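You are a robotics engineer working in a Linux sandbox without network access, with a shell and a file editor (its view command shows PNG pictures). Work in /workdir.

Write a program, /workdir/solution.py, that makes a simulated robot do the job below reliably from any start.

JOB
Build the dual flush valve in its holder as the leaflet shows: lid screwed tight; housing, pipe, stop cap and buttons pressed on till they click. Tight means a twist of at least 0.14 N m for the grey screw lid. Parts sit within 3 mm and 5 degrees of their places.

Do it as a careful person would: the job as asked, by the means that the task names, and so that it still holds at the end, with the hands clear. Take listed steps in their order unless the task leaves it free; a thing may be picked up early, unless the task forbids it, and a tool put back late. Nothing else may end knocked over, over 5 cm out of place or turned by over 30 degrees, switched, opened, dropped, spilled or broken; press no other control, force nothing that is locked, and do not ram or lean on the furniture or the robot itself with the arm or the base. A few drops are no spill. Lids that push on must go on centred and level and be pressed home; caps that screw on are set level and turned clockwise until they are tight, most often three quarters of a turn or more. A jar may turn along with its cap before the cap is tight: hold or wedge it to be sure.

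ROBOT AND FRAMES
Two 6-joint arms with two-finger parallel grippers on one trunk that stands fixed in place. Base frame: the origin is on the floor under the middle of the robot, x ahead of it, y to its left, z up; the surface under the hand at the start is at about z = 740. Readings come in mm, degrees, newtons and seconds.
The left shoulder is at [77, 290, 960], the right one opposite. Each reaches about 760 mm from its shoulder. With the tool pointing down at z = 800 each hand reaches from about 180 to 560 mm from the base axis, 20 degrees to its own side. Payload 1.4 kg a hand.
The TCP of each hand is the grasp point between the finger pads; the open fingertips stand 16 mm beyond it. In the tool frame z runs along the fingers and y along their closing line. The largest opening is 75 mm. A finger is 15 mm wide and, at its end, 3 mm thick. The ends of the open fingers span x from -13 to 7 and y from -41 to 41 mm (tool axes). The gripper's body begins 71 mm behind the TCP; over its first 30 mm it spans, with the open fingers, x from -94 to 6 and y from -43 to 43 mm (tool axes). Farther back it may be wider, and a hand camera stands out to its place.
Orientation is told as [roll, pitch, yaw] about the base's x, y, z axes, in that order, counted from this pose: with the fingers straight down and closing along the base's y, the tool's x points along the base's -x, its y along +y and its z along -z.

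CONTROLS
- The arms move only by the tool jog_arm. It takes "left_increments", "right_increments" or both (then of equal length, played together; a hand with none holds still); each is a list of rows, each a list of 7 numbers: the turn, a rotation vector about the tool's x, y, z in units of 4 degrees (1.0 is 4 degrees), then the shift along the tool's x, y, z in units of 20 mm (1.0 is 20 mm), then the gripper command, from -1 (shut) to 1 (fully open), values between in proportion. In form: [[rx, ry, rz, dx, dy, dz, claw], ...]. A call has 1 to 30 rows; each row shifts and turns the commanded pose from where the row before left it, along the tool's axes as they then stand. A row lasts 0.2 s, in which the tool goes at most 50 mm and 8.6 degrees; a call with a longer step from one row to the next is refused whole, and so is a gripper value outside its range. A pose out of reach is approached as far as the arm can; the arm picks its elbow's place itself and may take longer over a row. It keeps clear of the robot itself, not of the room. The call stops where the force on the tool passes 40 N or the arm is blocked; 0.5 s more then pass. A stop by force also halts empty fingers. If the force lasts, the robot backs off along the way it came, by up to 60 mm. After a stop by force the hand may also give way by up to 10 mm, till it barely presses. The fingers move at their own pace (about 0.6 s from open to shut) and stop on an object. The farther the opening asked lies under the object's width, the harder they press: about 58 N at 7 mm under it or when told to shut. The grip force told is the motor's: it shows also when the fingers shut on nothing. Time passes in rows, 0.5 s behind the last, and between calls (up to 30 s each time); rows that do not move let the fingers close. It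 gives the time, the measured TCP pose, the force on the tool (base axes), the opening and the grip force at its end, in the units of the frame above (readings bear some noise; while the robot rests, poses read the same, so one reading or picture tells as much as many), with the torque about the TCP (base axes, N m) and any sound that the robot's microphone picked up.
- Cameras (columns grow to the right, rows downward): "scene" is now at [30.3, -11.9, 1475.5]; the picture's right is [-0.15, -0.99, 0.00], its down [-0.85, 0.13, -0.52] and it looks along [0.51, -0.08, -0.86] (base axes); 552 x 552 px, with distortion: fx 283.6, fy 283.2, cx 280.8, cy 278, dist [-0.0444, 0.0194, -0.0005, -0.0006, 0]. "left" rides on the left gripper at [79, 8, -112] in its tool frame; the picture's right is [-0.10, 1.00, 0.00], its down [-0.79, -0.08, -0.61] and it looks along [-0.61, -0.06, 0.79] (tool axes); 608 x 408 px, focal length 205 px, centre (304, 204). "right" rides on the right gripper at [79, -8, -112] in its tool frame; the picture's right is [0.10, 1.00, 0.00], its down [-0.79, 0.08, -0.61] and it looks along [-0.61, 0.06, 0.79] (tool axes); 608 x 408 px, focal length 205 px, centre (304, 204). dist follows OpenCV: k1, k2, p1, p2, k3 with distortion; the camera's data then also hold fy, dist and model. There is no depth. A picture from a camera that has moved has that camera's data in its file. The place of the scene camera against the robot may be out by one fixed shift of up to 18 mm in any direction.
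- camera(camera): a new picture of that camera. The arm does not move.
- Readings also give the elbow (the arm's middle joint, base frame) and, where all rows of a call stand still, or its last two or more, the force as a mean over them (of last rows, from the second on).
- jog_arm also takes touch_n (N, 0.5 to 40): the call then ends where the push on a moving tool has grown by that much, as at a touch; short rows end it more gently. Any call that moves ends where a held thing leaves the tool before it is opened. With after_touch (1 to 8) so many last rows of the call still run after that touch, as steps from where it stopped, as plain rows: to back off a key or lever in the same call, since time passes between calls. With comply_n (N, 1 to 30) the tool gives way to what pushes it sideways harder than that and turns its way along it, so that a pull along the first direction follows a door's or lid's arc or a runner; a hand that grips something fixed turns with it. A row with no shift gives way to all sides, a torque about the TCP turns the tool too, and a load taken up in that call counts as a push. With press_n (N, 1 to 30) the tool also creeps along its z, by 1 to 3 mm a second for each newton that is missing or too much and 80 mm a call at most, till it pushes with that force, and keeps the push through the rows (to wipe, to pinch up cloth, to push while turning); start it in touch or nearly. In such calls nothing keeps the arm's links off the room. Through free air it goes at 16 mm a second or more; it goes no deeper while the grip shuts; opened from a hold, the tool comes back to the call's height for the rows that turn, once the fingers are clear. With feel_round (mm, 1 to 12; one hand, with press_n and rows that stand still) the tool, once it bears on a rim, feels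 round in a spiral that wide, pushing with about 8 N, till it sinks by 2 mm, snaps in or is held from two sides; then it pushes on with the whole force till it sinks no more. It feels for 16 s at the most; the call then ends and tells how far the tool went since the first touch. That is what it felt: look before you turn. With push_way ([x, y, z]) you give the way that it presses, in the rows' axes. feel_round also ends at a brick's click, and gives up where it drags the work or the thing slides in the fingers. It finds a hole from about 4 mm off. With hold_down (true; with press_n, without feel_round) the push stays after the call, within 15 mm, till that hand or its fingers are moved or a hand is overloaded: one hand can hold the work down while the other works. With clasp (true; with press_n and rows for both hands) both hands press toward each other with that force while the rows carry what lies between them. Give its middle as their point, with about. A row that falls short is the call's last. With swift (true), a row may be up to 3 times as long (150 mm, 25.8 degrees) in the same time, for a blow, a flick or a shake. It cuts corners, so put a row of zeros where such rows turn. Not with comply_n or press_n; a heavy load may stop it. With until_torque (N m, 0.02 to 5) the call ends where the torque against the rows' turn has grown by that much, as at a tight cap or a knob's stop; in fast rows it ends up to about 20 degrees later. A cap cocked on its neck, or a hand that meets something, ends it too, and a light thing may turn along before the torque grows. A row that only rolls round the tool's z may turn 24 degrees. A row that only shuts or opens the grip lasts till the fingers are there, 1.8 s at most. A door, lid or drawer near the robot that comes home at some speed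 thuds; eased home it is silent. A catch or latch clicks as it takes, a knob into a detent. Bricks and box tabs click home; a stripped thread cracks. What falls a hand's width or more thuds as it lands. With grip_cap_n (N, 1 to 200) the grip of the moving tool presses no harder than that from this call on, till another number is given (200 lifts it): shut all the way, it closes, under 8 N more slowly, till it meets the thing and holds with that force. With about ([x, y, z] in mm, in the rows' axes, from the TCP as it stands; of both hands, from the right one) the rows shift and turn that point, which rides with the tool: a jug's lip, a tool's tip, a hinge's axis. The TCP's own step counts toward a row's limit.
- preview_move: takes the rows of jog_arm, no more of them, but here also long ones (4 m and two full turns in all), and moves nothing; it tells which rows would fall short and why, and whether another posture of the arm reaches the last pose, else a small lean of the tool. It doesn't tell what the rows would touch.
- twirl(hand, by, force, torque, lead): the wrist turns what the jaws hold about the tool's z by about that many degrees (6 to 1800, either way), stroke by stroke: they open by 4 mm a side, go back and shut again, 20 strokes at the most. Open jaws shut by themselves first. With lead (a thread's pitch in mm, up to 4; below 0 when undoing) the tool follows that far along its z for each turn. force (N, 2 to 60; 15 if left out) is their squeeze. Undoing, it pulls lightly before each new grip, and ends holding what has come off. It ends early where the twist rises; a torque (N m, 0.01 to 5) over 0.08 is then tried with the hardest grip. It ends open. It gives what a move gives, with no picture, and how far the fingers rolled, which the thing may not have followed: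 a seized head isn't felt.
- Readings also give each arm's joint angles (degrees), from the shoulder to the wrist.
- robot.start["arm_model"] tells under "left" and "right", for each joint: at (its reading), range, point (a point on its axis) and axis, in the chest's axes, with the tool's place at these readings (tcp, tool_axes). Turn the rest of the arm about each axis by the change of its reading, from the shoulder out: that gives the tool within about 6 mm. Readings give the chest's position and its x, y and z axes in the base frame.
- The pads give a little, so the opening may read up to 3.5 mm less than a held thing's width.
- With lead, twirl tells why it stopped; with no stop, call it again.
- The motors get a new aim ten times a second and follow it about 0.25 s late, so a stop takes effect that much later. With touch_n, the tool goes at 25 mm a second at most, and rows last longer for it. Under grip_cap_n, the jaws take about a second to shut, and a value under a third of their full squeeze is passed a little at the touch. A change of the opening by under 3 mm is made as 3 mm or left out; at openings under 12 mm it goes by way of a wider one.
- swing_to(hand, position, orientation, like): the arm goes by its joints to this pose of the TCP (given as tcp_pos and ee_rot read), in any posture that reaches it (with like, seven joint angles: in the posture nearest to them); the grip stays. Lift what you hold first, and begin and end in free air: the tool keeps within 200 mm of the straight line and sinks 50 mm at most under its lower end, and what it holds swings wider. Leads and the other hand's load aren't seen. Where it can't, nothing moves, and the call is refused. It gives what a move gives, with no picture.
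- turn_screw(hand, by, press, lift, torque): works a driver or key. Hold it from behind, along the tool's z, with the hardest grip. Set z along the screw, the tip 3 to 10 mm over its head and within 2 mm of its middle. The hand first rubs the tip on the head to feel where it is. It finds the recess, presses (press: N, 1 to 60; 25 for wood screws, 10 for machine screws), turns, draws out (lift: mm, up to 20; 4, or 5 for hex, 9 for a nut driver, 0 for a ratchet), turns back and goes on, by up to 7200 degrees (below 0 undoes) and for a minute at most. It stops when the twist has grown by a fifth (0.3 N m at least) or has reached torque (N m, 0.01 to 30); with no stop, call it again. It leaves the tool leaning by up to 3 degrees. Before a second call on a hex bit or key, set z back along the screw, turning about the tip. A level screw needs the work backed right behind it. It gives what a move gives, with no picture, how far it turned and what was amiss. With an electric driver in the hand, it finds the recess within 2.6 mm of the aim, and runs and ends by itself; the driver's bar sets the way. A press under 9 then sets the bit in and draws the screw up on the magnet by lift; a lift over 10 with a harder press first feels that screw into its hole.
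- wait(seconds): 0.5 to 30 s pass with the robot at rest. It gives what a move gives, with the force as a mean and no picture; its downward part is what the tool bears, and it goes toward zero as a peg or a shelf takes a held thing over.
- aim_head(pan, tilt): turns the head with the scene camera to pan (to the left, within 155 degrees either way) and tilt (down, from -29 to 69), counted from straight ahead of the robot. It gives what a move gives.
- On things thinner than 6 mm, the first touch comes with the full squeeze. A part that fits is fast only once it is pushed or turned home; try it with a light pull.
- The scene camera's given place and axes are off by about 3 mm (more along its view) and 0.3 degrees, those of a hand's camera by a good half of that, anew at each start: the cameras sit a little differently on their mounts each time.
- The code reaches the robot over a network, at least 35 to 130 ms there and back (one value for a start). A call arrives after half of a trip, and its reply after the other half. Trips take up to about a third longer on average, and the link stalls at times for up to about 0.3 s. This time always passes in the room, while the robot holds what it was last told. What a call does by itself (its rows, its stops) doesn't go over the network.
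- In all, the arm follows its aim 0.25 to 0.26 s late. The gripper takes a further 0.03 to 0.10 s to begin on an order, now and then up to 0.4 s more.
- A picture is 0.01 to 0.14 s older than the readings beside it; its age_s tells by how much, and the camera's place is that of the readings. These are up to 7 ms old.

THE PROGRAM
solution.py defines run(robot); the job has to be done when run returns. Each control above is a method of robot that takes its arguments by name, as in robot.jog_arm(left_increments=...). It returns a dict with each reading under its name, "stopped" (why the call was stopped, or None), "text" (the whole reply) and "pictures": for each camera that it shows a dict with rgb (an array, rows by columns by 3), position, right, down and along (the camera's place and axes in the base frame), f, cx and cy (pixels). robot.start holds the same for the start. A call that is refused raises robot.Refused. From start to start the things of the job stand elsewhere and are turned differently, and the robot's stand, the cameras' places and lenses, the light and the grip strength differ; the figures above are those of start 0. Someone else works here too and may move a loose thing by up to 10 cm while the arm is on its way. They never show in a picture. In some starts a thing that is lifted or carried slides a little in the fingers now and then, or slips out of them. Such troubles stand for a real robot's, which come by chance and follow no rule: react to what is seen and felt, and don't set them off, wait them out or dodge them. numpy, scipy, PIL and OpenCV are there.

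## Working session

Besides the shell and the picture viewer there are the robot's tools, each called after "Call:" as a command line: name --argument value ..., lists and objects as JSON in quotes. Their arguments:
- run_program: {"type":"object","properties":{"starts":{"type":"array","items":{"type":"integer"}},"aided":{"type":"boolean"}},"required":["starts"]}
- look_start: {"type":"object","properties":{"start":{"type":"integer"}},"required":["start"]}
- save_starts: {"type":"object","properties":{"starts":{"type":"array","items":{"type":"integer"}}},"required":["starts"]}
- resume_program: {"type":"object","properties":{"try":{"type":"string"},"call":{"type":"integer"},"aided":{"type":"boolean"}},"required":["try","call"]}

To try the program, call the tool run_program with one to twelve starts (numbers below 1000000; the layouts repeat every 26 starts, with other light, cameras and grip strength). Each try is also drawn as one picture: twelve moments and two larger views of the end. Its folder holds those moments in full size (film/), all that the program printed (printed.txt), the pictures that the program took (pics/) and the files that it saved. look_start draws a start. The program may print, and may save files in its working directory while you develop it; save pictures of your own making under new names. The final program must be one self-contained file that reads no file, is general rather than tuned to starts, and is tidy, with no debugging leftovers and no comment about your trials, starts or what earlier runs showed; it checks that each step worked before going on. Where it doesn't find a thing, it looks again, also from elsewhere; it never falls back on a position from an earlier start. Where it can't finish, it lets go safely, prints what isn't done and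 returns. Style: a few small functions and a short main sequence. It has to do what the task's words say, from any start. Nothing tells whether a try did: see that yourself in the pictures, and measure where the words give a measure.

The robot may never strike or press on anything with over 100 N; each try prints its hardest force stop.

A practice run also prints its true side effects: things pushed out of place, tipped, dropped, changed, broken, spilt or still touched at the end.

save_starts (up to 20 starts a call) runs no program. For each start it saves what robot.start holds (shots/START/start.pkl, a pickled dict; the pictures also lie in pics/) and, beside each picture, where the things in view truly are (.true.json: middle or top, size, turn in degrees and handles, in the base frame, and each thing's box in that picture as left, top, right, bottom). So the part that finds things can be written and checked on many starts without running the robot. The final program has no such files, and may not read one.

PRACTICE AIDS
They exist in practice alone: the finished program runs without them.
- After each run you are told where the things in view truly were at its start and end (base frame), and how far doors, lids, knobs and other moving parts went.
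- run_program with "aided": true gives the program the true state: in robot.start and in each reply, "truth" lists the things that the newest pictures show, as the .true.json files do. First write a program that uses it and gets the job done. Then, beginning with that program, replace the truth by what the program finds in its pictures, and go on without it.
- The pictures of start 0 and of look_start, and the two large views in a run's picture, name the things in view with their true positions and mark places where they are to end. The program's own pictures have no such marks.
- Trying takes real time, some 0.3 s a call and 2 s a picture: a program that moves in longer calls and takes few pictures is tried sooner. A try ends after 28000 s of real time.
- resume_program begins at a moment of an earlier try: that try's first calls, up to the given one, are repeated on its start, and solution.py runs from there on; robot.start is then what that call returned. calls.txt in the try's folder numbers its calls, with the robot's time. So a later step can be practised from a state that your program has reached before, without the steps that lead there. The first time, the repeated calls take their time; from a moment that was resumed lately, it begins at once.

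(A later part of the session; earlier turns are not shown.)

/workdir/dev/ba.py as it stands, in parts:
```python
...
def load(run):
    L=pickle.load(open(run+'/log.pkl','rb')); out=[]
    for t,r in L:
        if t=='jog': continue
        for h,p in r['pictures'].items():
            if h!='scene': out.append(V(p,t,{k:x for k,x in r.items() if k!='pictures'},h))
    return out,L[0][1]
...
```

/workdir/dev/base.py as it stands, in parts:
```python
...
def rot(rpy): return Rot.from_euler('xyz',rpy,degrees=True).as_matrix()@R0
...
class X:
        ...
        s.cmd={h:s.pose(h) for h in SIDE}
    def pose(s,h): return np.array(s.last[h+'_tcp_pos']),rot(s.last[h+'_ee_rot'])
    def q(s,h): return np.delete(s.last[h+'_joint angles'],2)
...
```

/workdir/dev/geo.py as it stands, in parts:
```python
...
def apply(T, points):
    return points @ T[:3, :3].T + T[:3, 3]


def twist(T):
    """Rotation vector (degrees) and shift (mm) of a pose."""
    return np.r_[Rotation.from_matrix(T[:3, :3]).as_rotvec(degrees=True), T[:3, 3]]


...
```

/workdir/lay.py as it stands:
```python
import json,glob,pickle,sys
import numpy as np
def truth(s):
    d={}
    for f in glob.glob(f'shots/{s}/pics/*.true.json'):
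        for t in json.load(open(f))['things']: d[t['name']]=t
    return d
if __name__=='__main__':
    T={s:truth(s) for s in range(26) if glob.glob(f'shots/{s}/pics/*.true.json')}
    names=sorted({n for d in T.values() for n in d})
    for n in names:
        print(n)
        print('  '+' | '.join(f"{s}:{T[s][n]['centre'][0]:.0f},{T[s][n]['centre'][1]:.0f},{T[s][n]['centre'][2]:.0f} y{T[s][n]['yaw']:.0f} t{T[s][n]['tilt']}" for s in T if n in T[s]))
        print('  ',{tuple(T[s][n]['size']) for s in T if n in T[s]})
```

View /workdir/v/a.png

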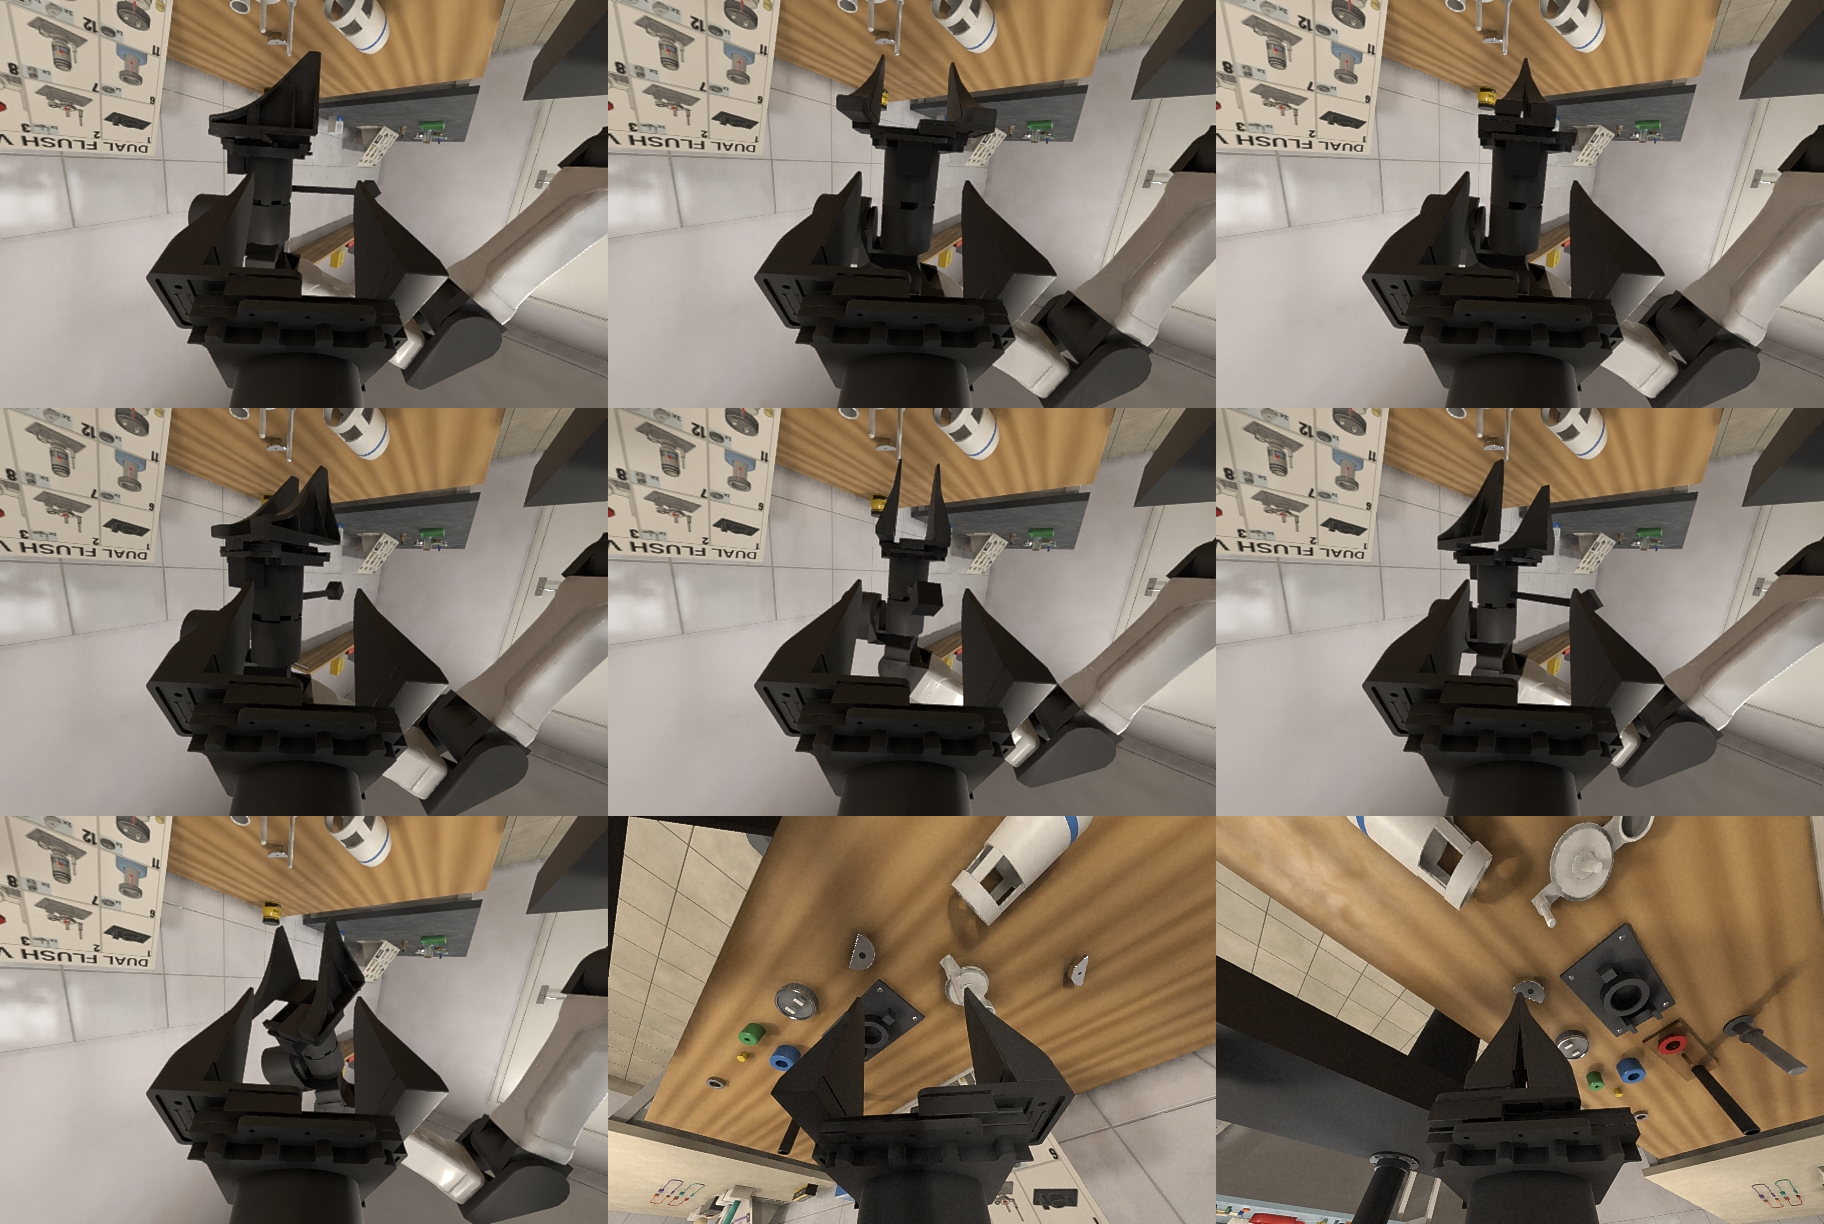

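View /workdir/v/b.png

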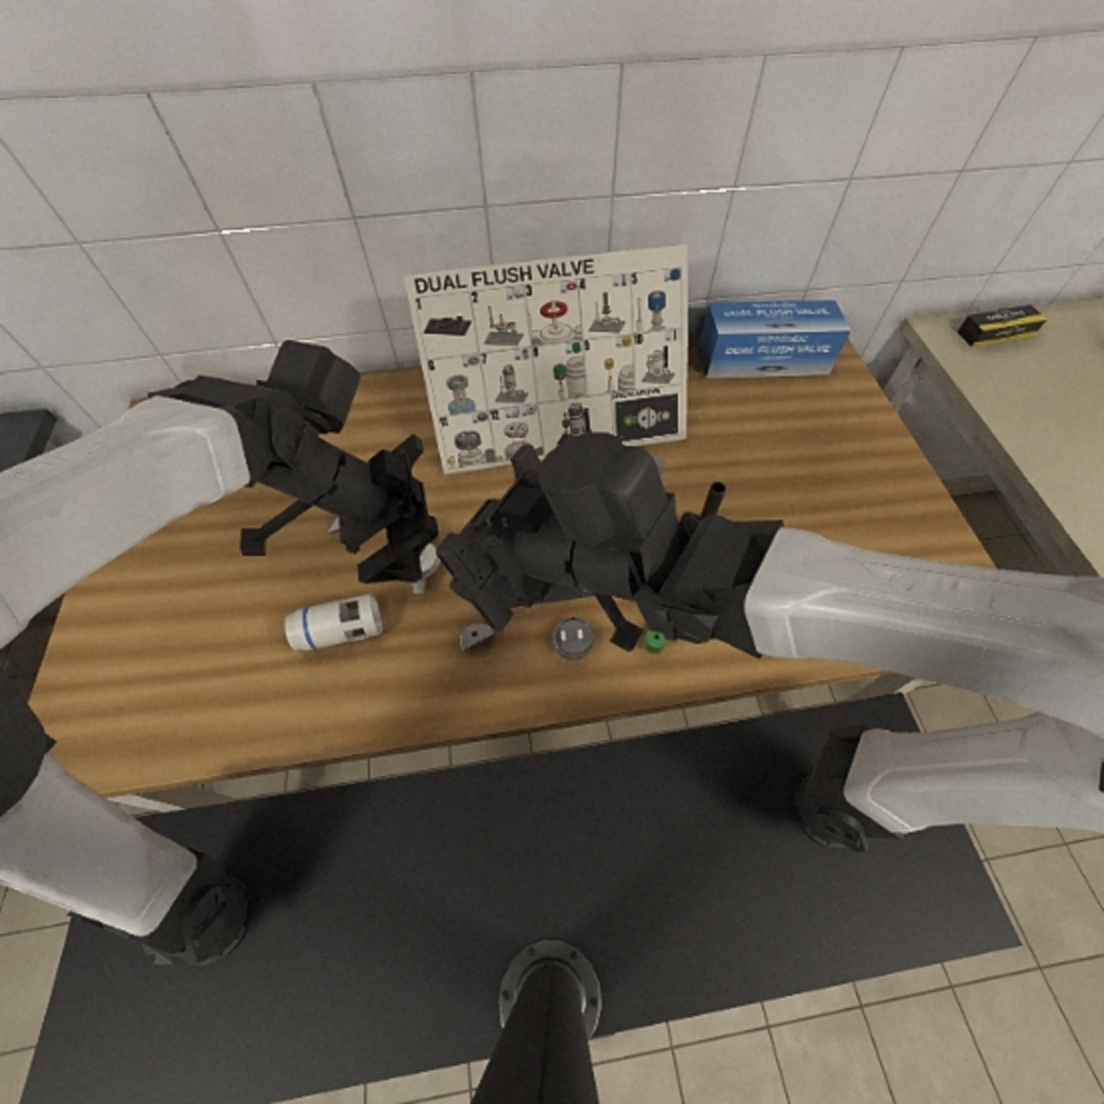

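```bash
cd /workdir; cat > /tmp/a.py <<'E'
import sys; sys.path.insert(0,'/workdir')
from dev.ba import *
from dev import base as B
L=pickle.load(open('runs/008_start0/log.pkl','rb'))
G=[r for t,r in L if t=='grip']; O=[r for t,r in L if t=='own']
def tool(r,h):
    T=np.eye(4); T[:3,:3]=B.rot(r[h+'_ee_rot']); T[:3,3]=r[h+'_tcp_pos']; return T
def rect(r,cam,h,axis,val,k=3.2):
    v=V(r['pictures'][cam]); T=tool(r,h)
    a=np.arange(-130,110,1/k); z=np.arange(-230,40,1/k)
    A,Z=np.meshgrid(a,z); P=np.zeros(A.shape+(3,)); P[...,axis]=A; P[...,1-axis]=val; P[...,2]=Z
    uv=v.px(apply(T,P.reshape(-1,3))).reshape(A.shape+(2,))
    im=cv2.remap(v.rgb[...,::-1],uv[...,0].astype('f'),uv[...,1].astype('f'),cv2.INTER_CUBIC)
    im=(255*(im/255.)**.5).astype(np.uint8).copy()
    for g in range(-220,120,20):
        cv2.line(im,(int((g+130)*k),0),(int((g+130)*k),2000),(0,255,0) if g else (0,0,255),1); cv2.line(im,(0,int((g+230)*k)),(2000,int((g+230)*k)),(0,255,0) if g else (0,0,255),1)
        cv2.putText(im,str(g),(int((g+130)*k),12),0,.4,(0,0,255));cv2.putText(im,str(g),(0,int((g+230)*k)),0,.4,(0,0,255))
    print(apply(inv(T),v.T[:3,3]))
    return im
cv2.imwrite('v/a.png',np.hstack([rect(G[0],'right','left',0,-38),rect(G[1],'right','left',1,0)]))
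cv2.imwrite('v/b.png',np.hstack([rect(G[2],'right','left',1,0),rect(G[4],'right','left',1,0)]))
E
python /tmp/a.py
```

```text
[   0.74 -255.06  -94.73]
[-255.64   -4.67 -103.56]
[-255.06   -4.31 -103.57]
[ 250.29   -0.79 -103.72]
```

View /workdir/v/a.png

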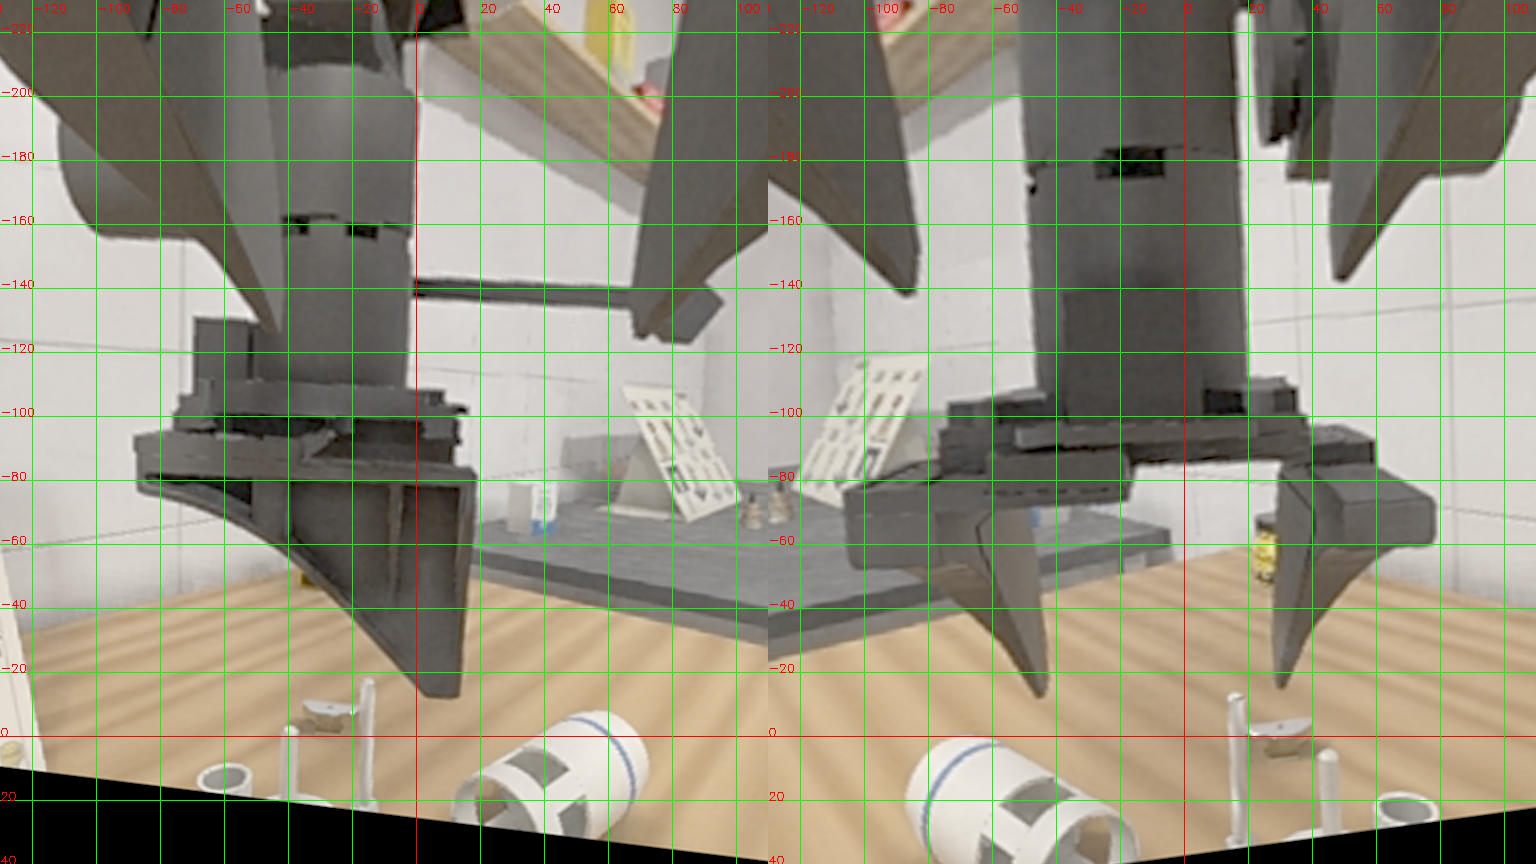

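View /workdir/v/b.png

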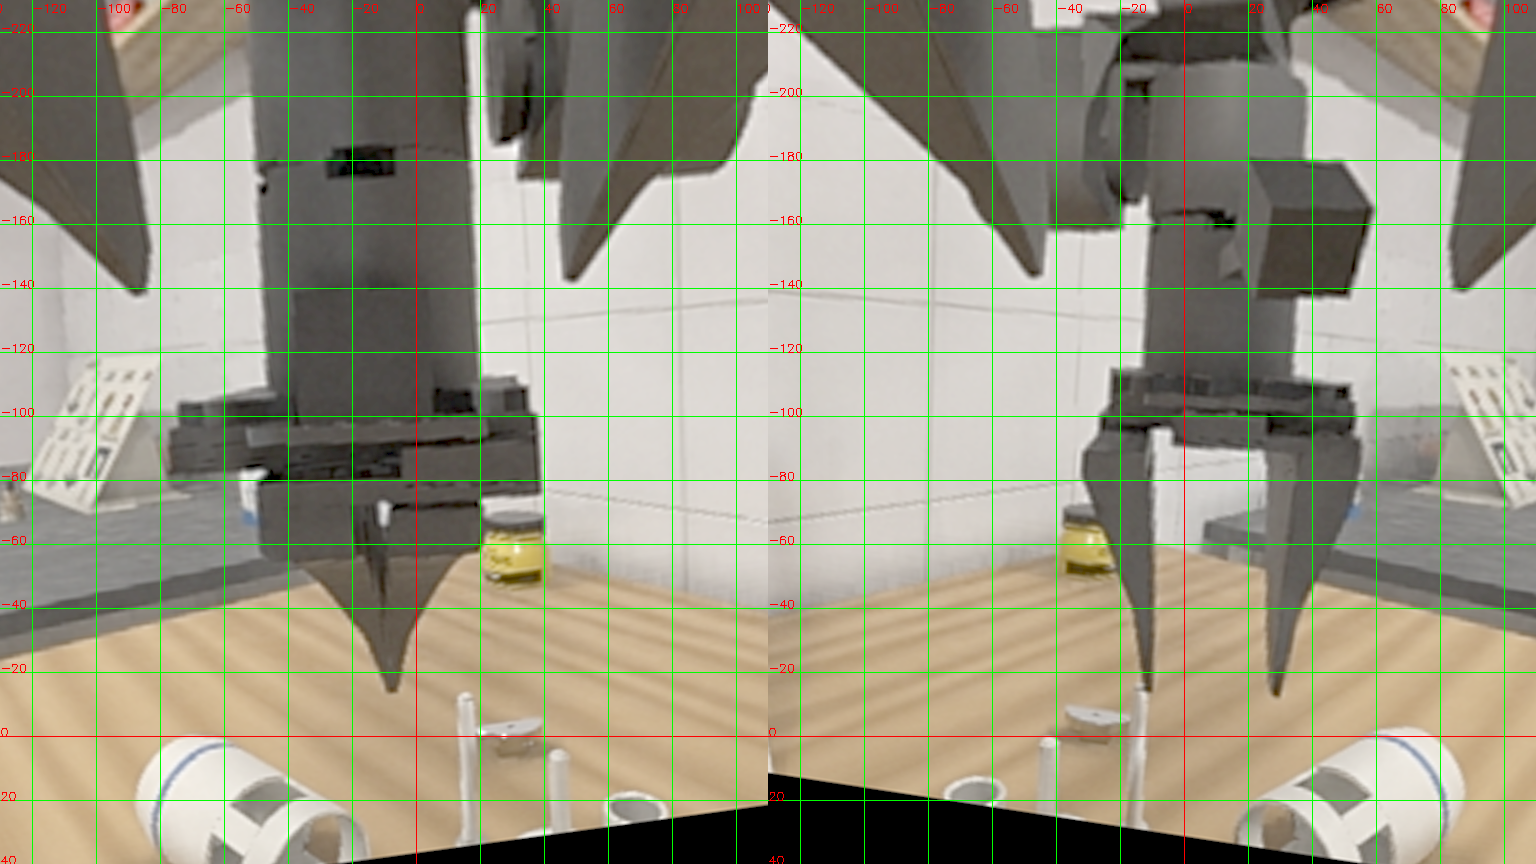

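```bash
cd /workdir; cat > /tmp/a.py <<'E'
import sys; sys.path.insert(0,'/workdir')
from dev.ba import *
from dev import base as B
L=pickle.load(open('runs/008_start0/log.pkl','rb'))
G=[r for t,r in L if t=='grip']; O=[r for t,r in L if t=='own']
def tool(r,h):
    T=np.eye(4); T[:3,:3]=B.rot(r[h+'_ee_rot']); T[:3,3]=r[h+'_tcp_pos']; return T
rows=[]
for r,h in ((O[0],'left'),(O[3],'left'),(O[2],'left'),(G[0],'right')):
    v=V(r['pictures'][h]); T=tool(r,h); g=r[h+'_finger_gap']/2
    print(g,(inv(T)@v.T).round(4))
    k=3; im=cv2.resize(v.rgb[150:340,140:470,::-1],None,fx=k,fy=k,interpolation=cv2.INTER_CUBIC); im=(255*(im/255.)**.45).astype(np.uint8)
    for s in(-1,1):
        for x,y,z in [(4,0,16),(-6,0,16),(4,3,16),(6,0,0),(6,0,-20),(6,0,-40),(6,0,-58),(6,20,-58),(6,20,-50),(6,10,-20),(6,5,0),(-20,0,0),(-50,0,-30)]:
            u=(v.px(apply(T,np.array([[x,s*(g+y),z]])))[0]-[140,150]+.5)*k-.5
            cv2.circle(im,tuple(int(a) for a in u),2,(0,0,255) if y==0 else (0,255,0),-1)
    rows.append(im)
cv2.imwrite('v/a.png',np.vstack([np.hstack(rows[:2]),np.hstack(rows[2:])]))
E
python /tmp/a.py
```

```text
37.45 [[  -0.1    -0.79   -0.61   78.64]
 [   1.     -0.08   -0.06    7.34]
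 [   0.     -0.61    0.79 -112.75]
 [   0.      0.      0.      1.  ]]
19.05 [[  -0.1    -0.79   -0.61   78.73]
 [   1.     -0.08   -0.06    7.82]
 [   0.     -0.61    0.79 -112.66]
 [   0.      0.      0.      1.  ]]
0.0 [[  -0.1    -0.79   -0.61   79.24]
 [   1.     -0.08   -0.06    7.97]
 [  -0.     -0.61    0.79 -112.5 ]
 [   0.      0.      0.      1.  ]]
37.45 [[   0.1    -0.79   -0.61   78.79]
 [   1.      0.08    0.06   -7.21]
 [   0.     -0.61    0.79 -111.88]
 [   0.      0.      0.      1.  ]]
```

View /workdir/v/a.png

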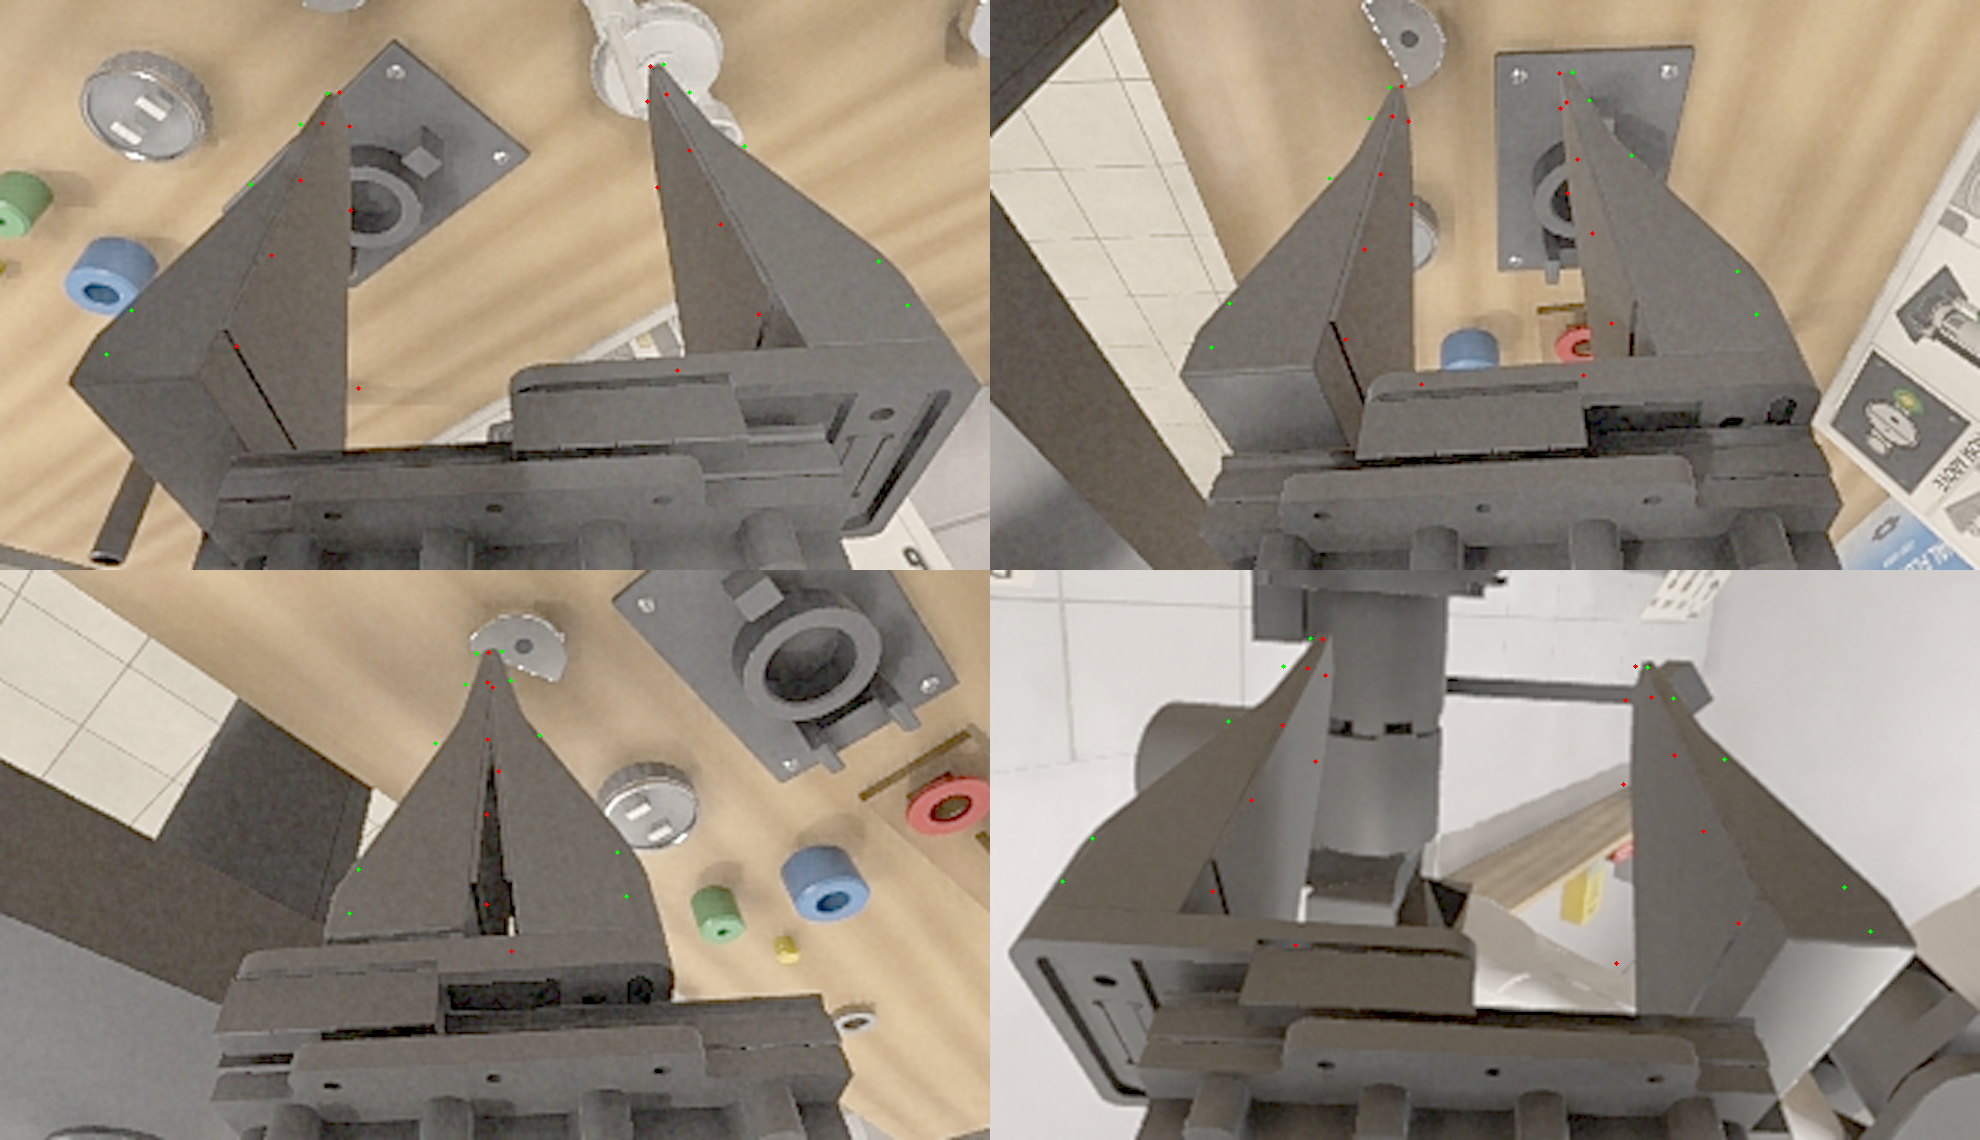

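```bash
cd /workdir
cat > /tmp/a.py <<'E'
import sys; sys.path.insert(0,'/workdir')
import numpy as np
from lay import truth
from dev.dims import KEY
names=list(KEY)
print('   ',' '.join(f'{KEY[n]:>8}' for n in names))
oth=set()
for s in range(26):
    t=truth(s); out=[]
    for n in names:
        if n not in t: out.append('       -'); continue
        c=np.array(t[n]['centre']); dl,dr=np.hypot(c[0]-60,c[1]-300),np.hypot(c[0]-60,c[1]+300)
        out.append(f"{'L' if dl<dr else 'R'}{min(dl,dr):4.0f}{'*' if min(dl,dr)>660 else ' '}  ")
    C=np.array([t[n]['centre'][:2] for n in names if n in t]); D=np.linalg.norm(C[:,None]-C,axis=2)+np.eye(len(C))*999
    print(f'{s:3}',' '.join(out),'mind %.0f'%D.min(), [(n[:8],round(np.linalg.norm(C-t[n]['centre'][:2],axis=1).min())) for n in t if n not in KEY])
E
python /tmp/a.py; python - <<'E'
import cv2,numpy as np
im=[cv2.imread(f'/workdir/shots/{s}/pics/000_scene.png') for s in range(26)]
print(im[0].shape)
im=[cv2.resize(i[60:400],(480,296)) for i in im]
cv2.imwrite('/workdir/v/a.png',np.vstack([np.hstack(im[i:i+4]) for i in range(0,24,4)]))
E
```

```text
        seat   washer     tube     blue     ring    green  housing     pipe      cap      lid    large    small
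  0 L 468    R 412    R 497    R 327    R 274    R 270    L 344    R 410    R 261    R 346    L 392    L 525    mind 68 [('peg boar', 55)]
  1 L 406    R 411    R 192    R 549    L 363    R 541    L 586    R 456    R 365    L 461    L 560    R 388    mind 109 [('peg boar', 55)]
  2 R 556    R 373    R 286    R 244    R 516    R 555    L 478    R 434    R 328    R 602    R 283    R 333    mind 55 [('peg boar', 55)]
  3 L 400    R 527    R 368    R 239    R 220    R 391    L 406    R 473    R 319    L 537    L 549    L 317    mind 62 [('peg boar', 55)]
  4 L 294    R 470    R 556    L 503    R 373    R 273    L 592    R 468    R 366    R 276    L 252    R 384    mind 98 [('peg boar', 55)]
  5 L 638    R 443    R 364    R 493    R 582    R 670*   L 472    R 470    R 395    L 509    R 405    L 357    mind 69 [('peg boar', 55)]
  6 L 427    R 532    L 549    R 399    R 556    R 311    L 417    R 483    R 300    R 352    L 598    L 368    mind 65 [('peg boar', 55)]
  7 L 328    R 423    R 552    R 390    L 341    R 531    L 305    R 367    R 315    R 385    L 257    L 338    mind 90 [('peg boar', 55)]
  8 R 341    R 532    R 579    R 598    R 455    R 356    R 718*   R 552    R 582    L 517    L 379    R 496    mind 94 [('peg boar', 54)]
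  9 L 475    R 418    R 498    R 303    L 394    R 286    L 312    R 393    R 262    R 517    L 548    L 403    mind 89 [('peg boar', 55), ('valve le', 198)]
 10 L 568    R 583    R 424    R 421    L 348    R 311    L 299    R 607    L 396    L 634    L 469    L 456    mind 66 []
 11 R 586    R 425    L 637    R 189    R 381    R 331    L 519    R 408    R 325    R 347    L 427    L 547    mind 92 [('peg boar', 55)]
 12 R 318    R 497    R 629    R 605    R 397    R 341    L 571    R 492    R 253    R 387    L 416    L 358    mind 60 [('peg boar', 55)]
 13 L 570    R 452    R 606    R 352    R 591    L 395    L 354    R 455    R 550    L 422           - L 439    mind 86 [('peg boar', 55)]
 14 L 280    R 469    R 275    R 533    R 351    R 378    L 498    R 468    R 595    L 416    R 594    R 513    mind 81 [('peg boar', 55)]
 15 R 503    R 304    R 327    R 373    R 365    R 255    L 490    R 239    R 269    L 618    R 689*   R 528    mind 83 [('peg boar', 55), ('valve le', 187)]
 16 L 610    R 545    R 327    R 394    R 301    R 591    L 422    R 485    R 363    R 335    L 648    L 459    mind 67 []
 17 L 385    R 436    L 517    L 399    R 208    R 184    R 658    R 327           - L 407    R 524    L 512    mind 106 [('peg boar', 55), ('valve le', 214)]
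 18 L 343    R 574    R 231    R 285    R 437    R 388    L 250    R 538    R 325    R 631    L 362    L 470    mind 61 [('peg boar', 56)]
 19 L 301    R 452    R 233    R 427    R 357    R 378    L 512    R 497           - R 510    L 229    L 347    mind 89 [('peg boar', 56)]
 20 L 460    R 399    R 558    R 318    R 243    R 537    L 307    R 386    R 366    L 593    R 358    L 353    mind 57 [('peg boar', 55)]
 21 R 509    R 582    R 534    R 498    R 342    R 275    L 474    R 618    R 477    R 602    L 622    R 424    mind 69 [('peg boar', 55)]
 22 L 571    R 469    R 304    R 604    R 467    R 593    L 528    R 488    R 321    L 402    L 332    L 417    mind 105 [('peg boar', 55)]
 23 L 414    L 508    L 290    R 607    R 362    R 400    L 425    R 445    L 339    L 610    L 672*   L 484    mind 88 [('peg boar', 55)]
 24 L 446    R 530    R 591    R 316    R 429    R 316    L 521    R 520    R 403    L 307    R 633    L 430    mind 90 [('peg boar', 55)]
 25 L 292    R 429    R 534    R 293    R 205    R 281    L 442    R 359    R 330    L 424    L 342    L 291    mind 73 [('peg boar', 54)]
(552, 552, 3)
```

View /workdir/v/a.png

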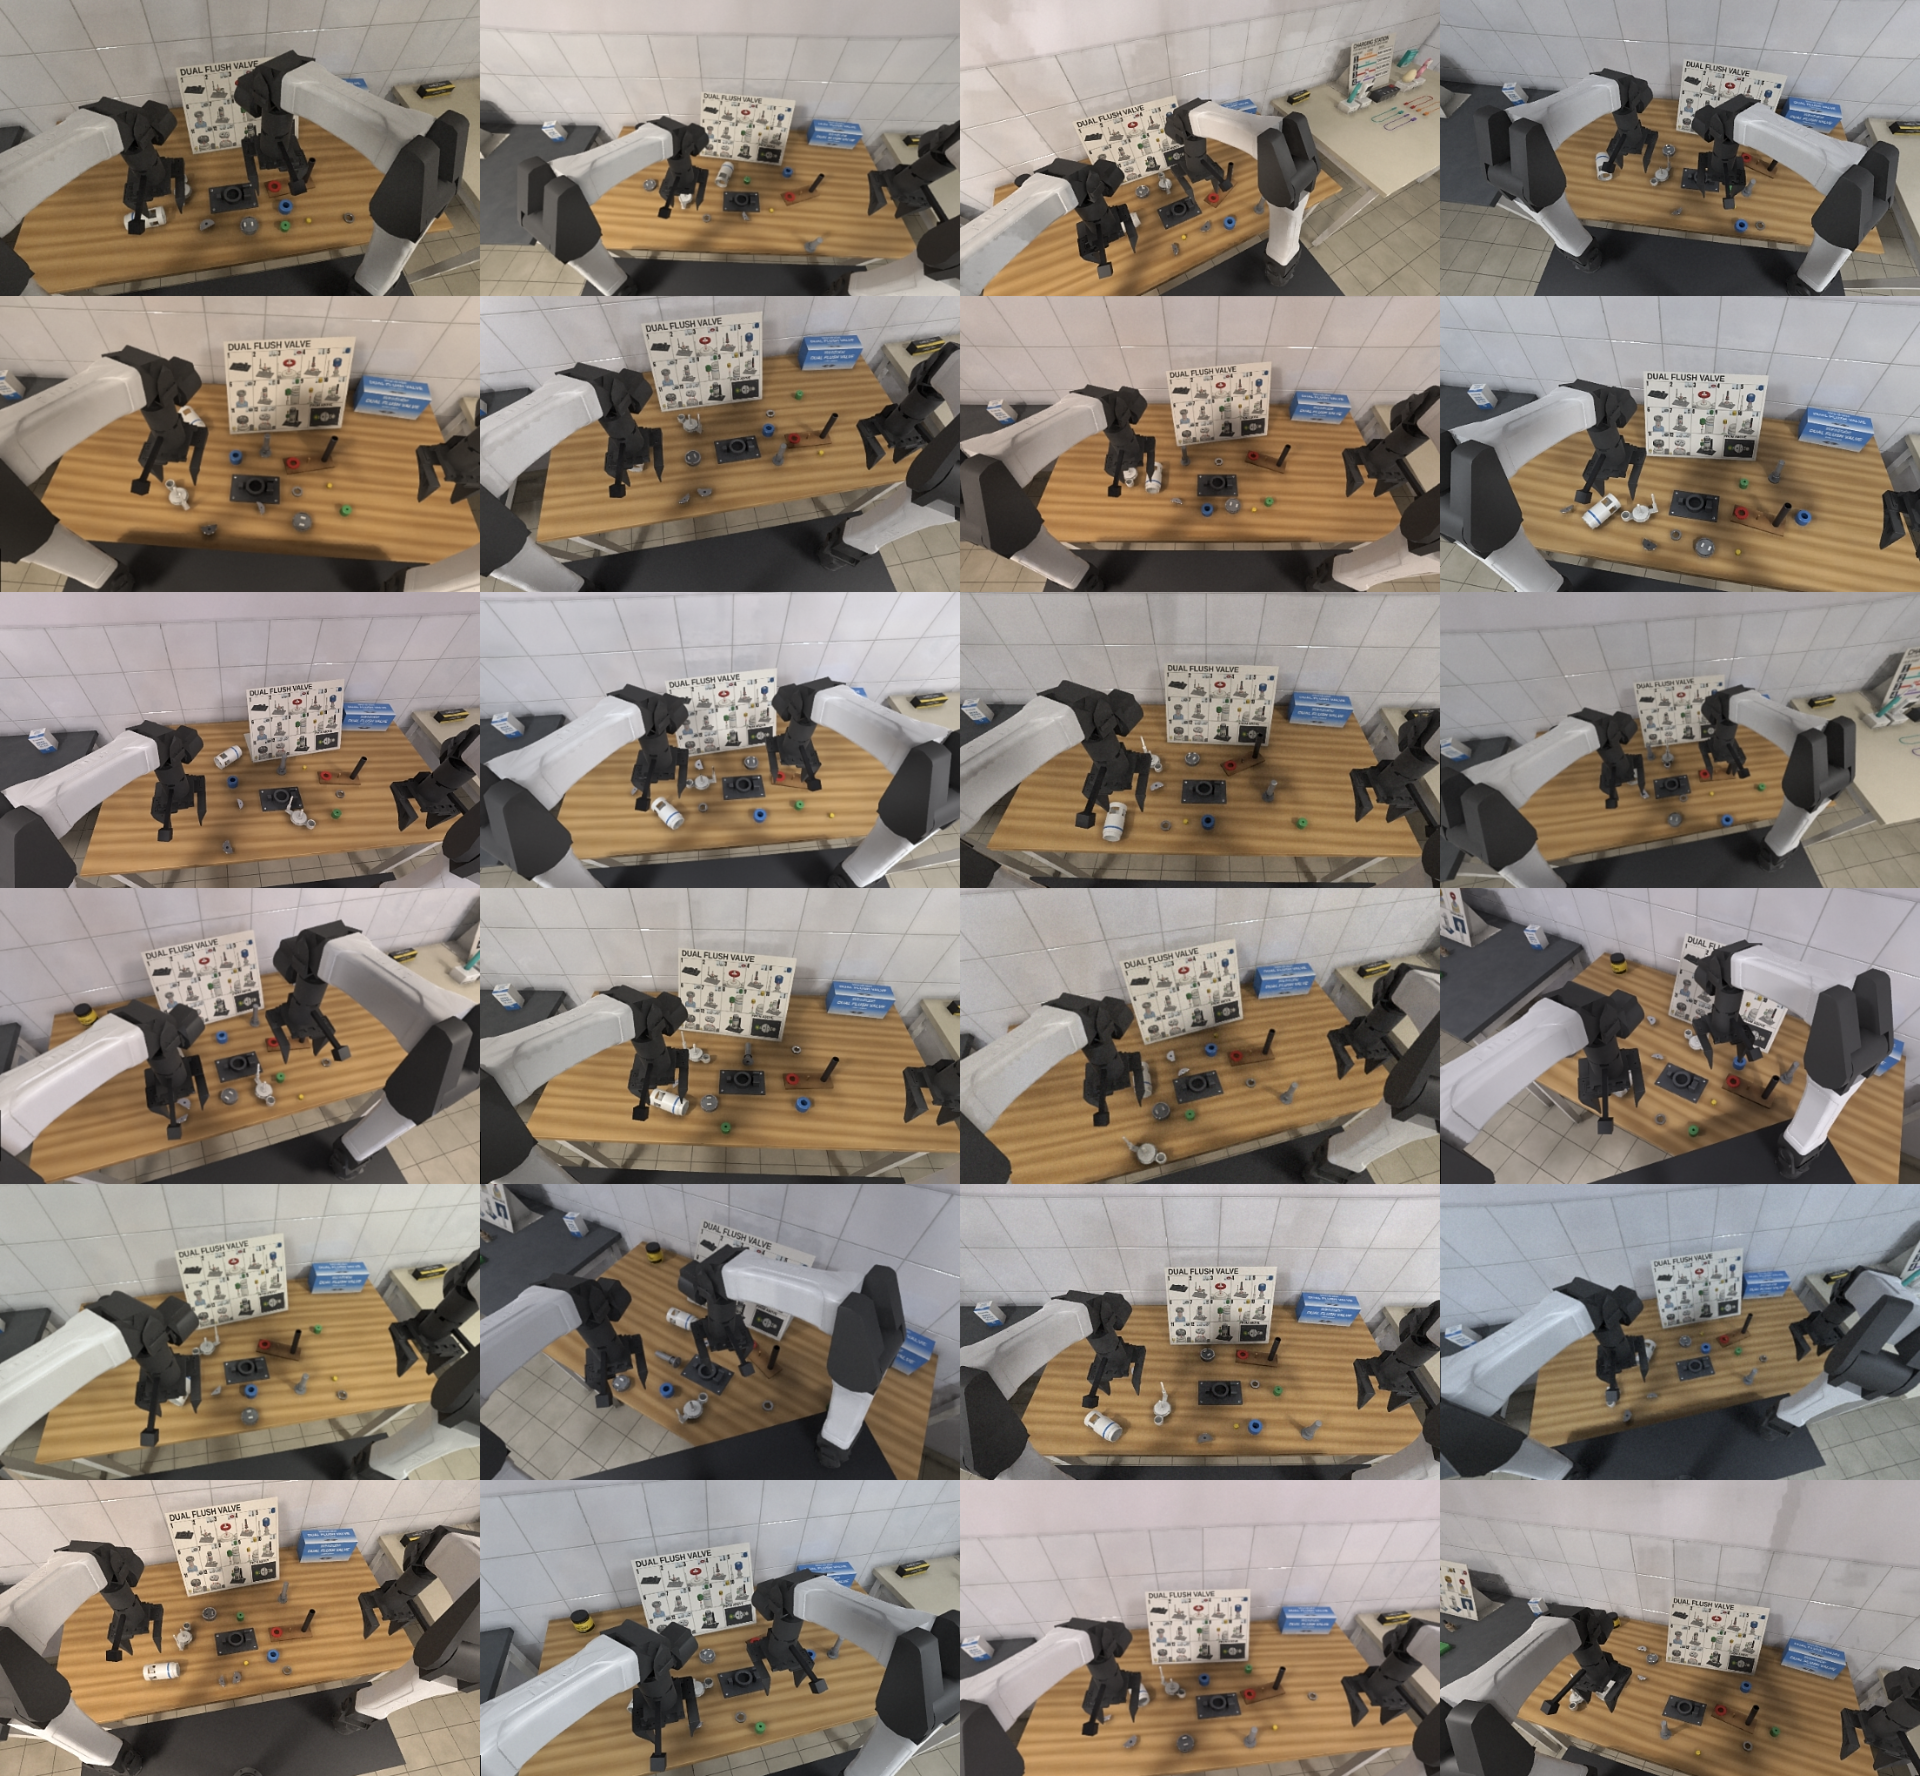

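```bash
cd /workdir; cat > /tmp/a.py <<'E'
import sys; sys.path.insert(0,'/workdir')
from dev.kfit import *
L=pickle.load(open('runs/006_start0/log.pkl','rb'))
def tool(r,h):
    T=np.eye(4); T[:3,:3]=B.rot(r[h+'_ee_rot']); T[:3,3]=r[h+'_tcp_pos']; return T
for h in B.SIDE:
    A=[];Bq=[];C=[]
    for t,r in L:
        if h in r.get('pictures',{}):
            v=V(r['pictures'][h]); q=np.delete(r[h+'_joint angles'],2)
            A.append(twist(inv(tool(r,h))@v.T)); Bq.append(twist(inv(FK(h,q))@v.T)); C.append(twist(inv(FK(h,q))@tool(r,h)))
    for n,a in(('tool->cam',A),('fk->cam',Bq),('fk->tool',C)): print(h,n,np.mean(a,0),np.std(a,0))
p=L[0][1]['pictures']['left']; print({k:v for k,v in p.items() if k!='rgb'}); print(list(L[5][1]))
for s in (0,1,2,3,4,5):
    r=pickle.load(open(f'shots/{s}/start.pkl','rb'))
    print([twist(inv(FK(h,np.delete(r[h+'_joint angles'],2)))@V(r['pictures'][h]).T) for h in B.SIDE])
E
python /tmp/a.py; python - <<'E'
import pickle
D=pickle.load(open('/workdir/dev/b2.pkl','rb'))[0]
for k,v in D.items(): print(k,{a:round(float(b),1) for a,b in v.items()})
E
```

```text
left tool->cam [ -28.41  -31.42   91.76   78.83    7.8  -112.37] [0.07 0.04 0.04 0.19 0.25 0.26]
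left fk->cam [ -28.39  -31.4    91.78   78.84    7.75 -112.43] [0.07 0.05 0.04 0.22 0.22 0.32]
left fk->tool [-0.01  0.03  0.01  0.07 -0.04 -0.02] [0.06 0.05 0.05 0.32 0.26 0.19]
right tool->cam [ -30.52  -27.73   81.12   78.98   -7.22 -112.33] [0.06 0.06 0.04 0.41 0.29 0.26]
right fk->cam [ -30.52  -27.73   81.12   78.97   -7.21 -112.38] [0.06 0.06 0.05 0.45 0.29 0.27]
right fk->tool [-0.    0.   -0.   -0.01  0.02 -0.05] [0.05 0.05 0.04 0.23 0.21 0.22]
{'position': array([ 230.6,  133.2, 1078.9]), 'right': array([0.11, 0.99, 0.  ]), 'down': array([ 0.78, -0.09,  0.61]), 'along': array([ 0.61, -0.06, -0.79]), 'f': 205.3, 'cx': 304.0, 'cy': 204.0, 'age_s': 0.035}
['stopped', 'text', 'time', 'left_tcp_pos', 'left_ee_rot', 'left_wrist_force', 'left_torque', 'left_finger_gap', 'left_gripper_force', 'left_joint angles', 'left_elbow', 'right_tcp_pos', 'right_ee_rot', 'right_wrist_force', 'right_torque', 'right_finger_gap', 'right_gripper_force', 'right_joint angles', 'right_elbow', "right joints allow a turn about the tool's z of", 'chest position', 'chest axes', 'head pan, tilt', 'truth', 'pictures', 'cmd']
[array([ -28.33,  -31.38,   91.78,   78.84,    7.74, -112.79]), array([ -30.43,  -27.77,   81.11,   79.56,   -7.13, -112.36])]
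[array([ -28.55,  -31.51,   91.73,   79.01,    7.75, -112.64]), array([ -30.64,  -27.76,   81.07,   78.89,   -8.48, -112.56])]
[array([ -28.45,  -31.35,   91.77,   78.85,    7.82, -112.67]), array([ -30.5 ,  -27.57,   81.09,   78.92,   -6.88, -112.18])]
[array([ -28.52,  -31.42,   91.93,   79.41,    7.45, -112.83]), array([ -30.57,  -27.8 ,   81.31,   77.95,   -7.83, -112.49])]
[array([ -28.47,  -31.28,   91.9 ,   79.05,    7.61, -112.47]), array([ -30.63,  -27.56,   81.17,   77.97,   -7.91, -112.49])]
[array([ -28.37,  -31.37,   91.86,   78.7 ,    7.73, -112.64]), array([ -30.63,  -27.75,   81.11,   79.63,   -7.17, -112.1 ])]
holder {'x0': -80.1, 'x1': 79.9, 'w': 50.0, 't': 4.8, 'R': 30.1, 'r': 20.3, 'h': 24.7, 'p0': -54.2, 'p1': -39.9, 'pw': 8.0, 'ph': 25.1, 'f0': 36.6, 'f1': 56.0, 'fi': 14.6, 'fo': 22.5, 'fh': 35.6, 'bh': 24.8, 'sx0': -68.3, 'sx1': 67.9, 'sy': 38.0, 'sr': 3.9, 'sh': 6.2}
seat {'rs': 19.9, 'z1': 17.2, 'rf': 30.1, 'z2': 21.9, 'rd': 26.1, 'z3': 28.9, 'rb': 11.3, 'z4': 31.9, 'rp': 4.1, 'z5': 77.0, 'xr': -47.9, 'xa': -55.0, 'wa': 8.0, 'za0': 17.8, 'za1': 22.1, 'rsl': 6.1, 'zs': 56.8, 'rr': 3.0, 'xs': 46.8, 'ro': 14.0, 'ri': 11.6, 'zs0': 17.1, 'zs1': 36.4, 'wb': 11.0, 'zb1': 22.1, 'H': 115.3}
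washer {'R': 22.0, 'r': 11.4, 'H': 0.9}
tube {'R': 21.3, 'z1': 2.8, 'r': 9.9, 'rc': 14.5, 'zc0': 23.3, 'zc1': 28.4, 'H': 95.8}
blue {'R': 21.9, 'r': 10.4, 'H': 28.7, 'b': 1.6}
ring {'R': 17.1, 'r': 10.8, 'H': 8.8}
green {'R': 14.8, 'r': 3.2, 'H': 26.6, 'b': 1.4}
cap {'R': 8.0, 'H': 11.6, 'b': -0.3}
pipe {'R': 10.7, 'r': 8.7, 'H': 119.4}
housing {'R': 28.6, 'r': 26.8, 'z1': 16.3, 'z2': 44.0, 'z3': 99.9, 'rn': 24.9, 'rni': 23.4, 'H': 113.5, 's0': 83.6, 's1': 89.6, 'bw': 5.9}
lid {'R': 28.8, 'z1': 14.6, 'Rr': 28.1, 'rr': 24.8, 'z2': 17.9, 'xa': -8.9, 'xb': 14.2, 'sw': 3.0, 'sl': 6.8, 'H': 22.4}
large {'R': 24.0, 'x0': -3.1, 'z0': 7.9, 'H': 15.6, 'xd': 8.7, 'rd': 4.2}
small {'R': 23.8, 'x0': 6.4, 'z0': 7.5, 'H': 15.4, 'xd': 13.9, 'rd': 1.9}
```

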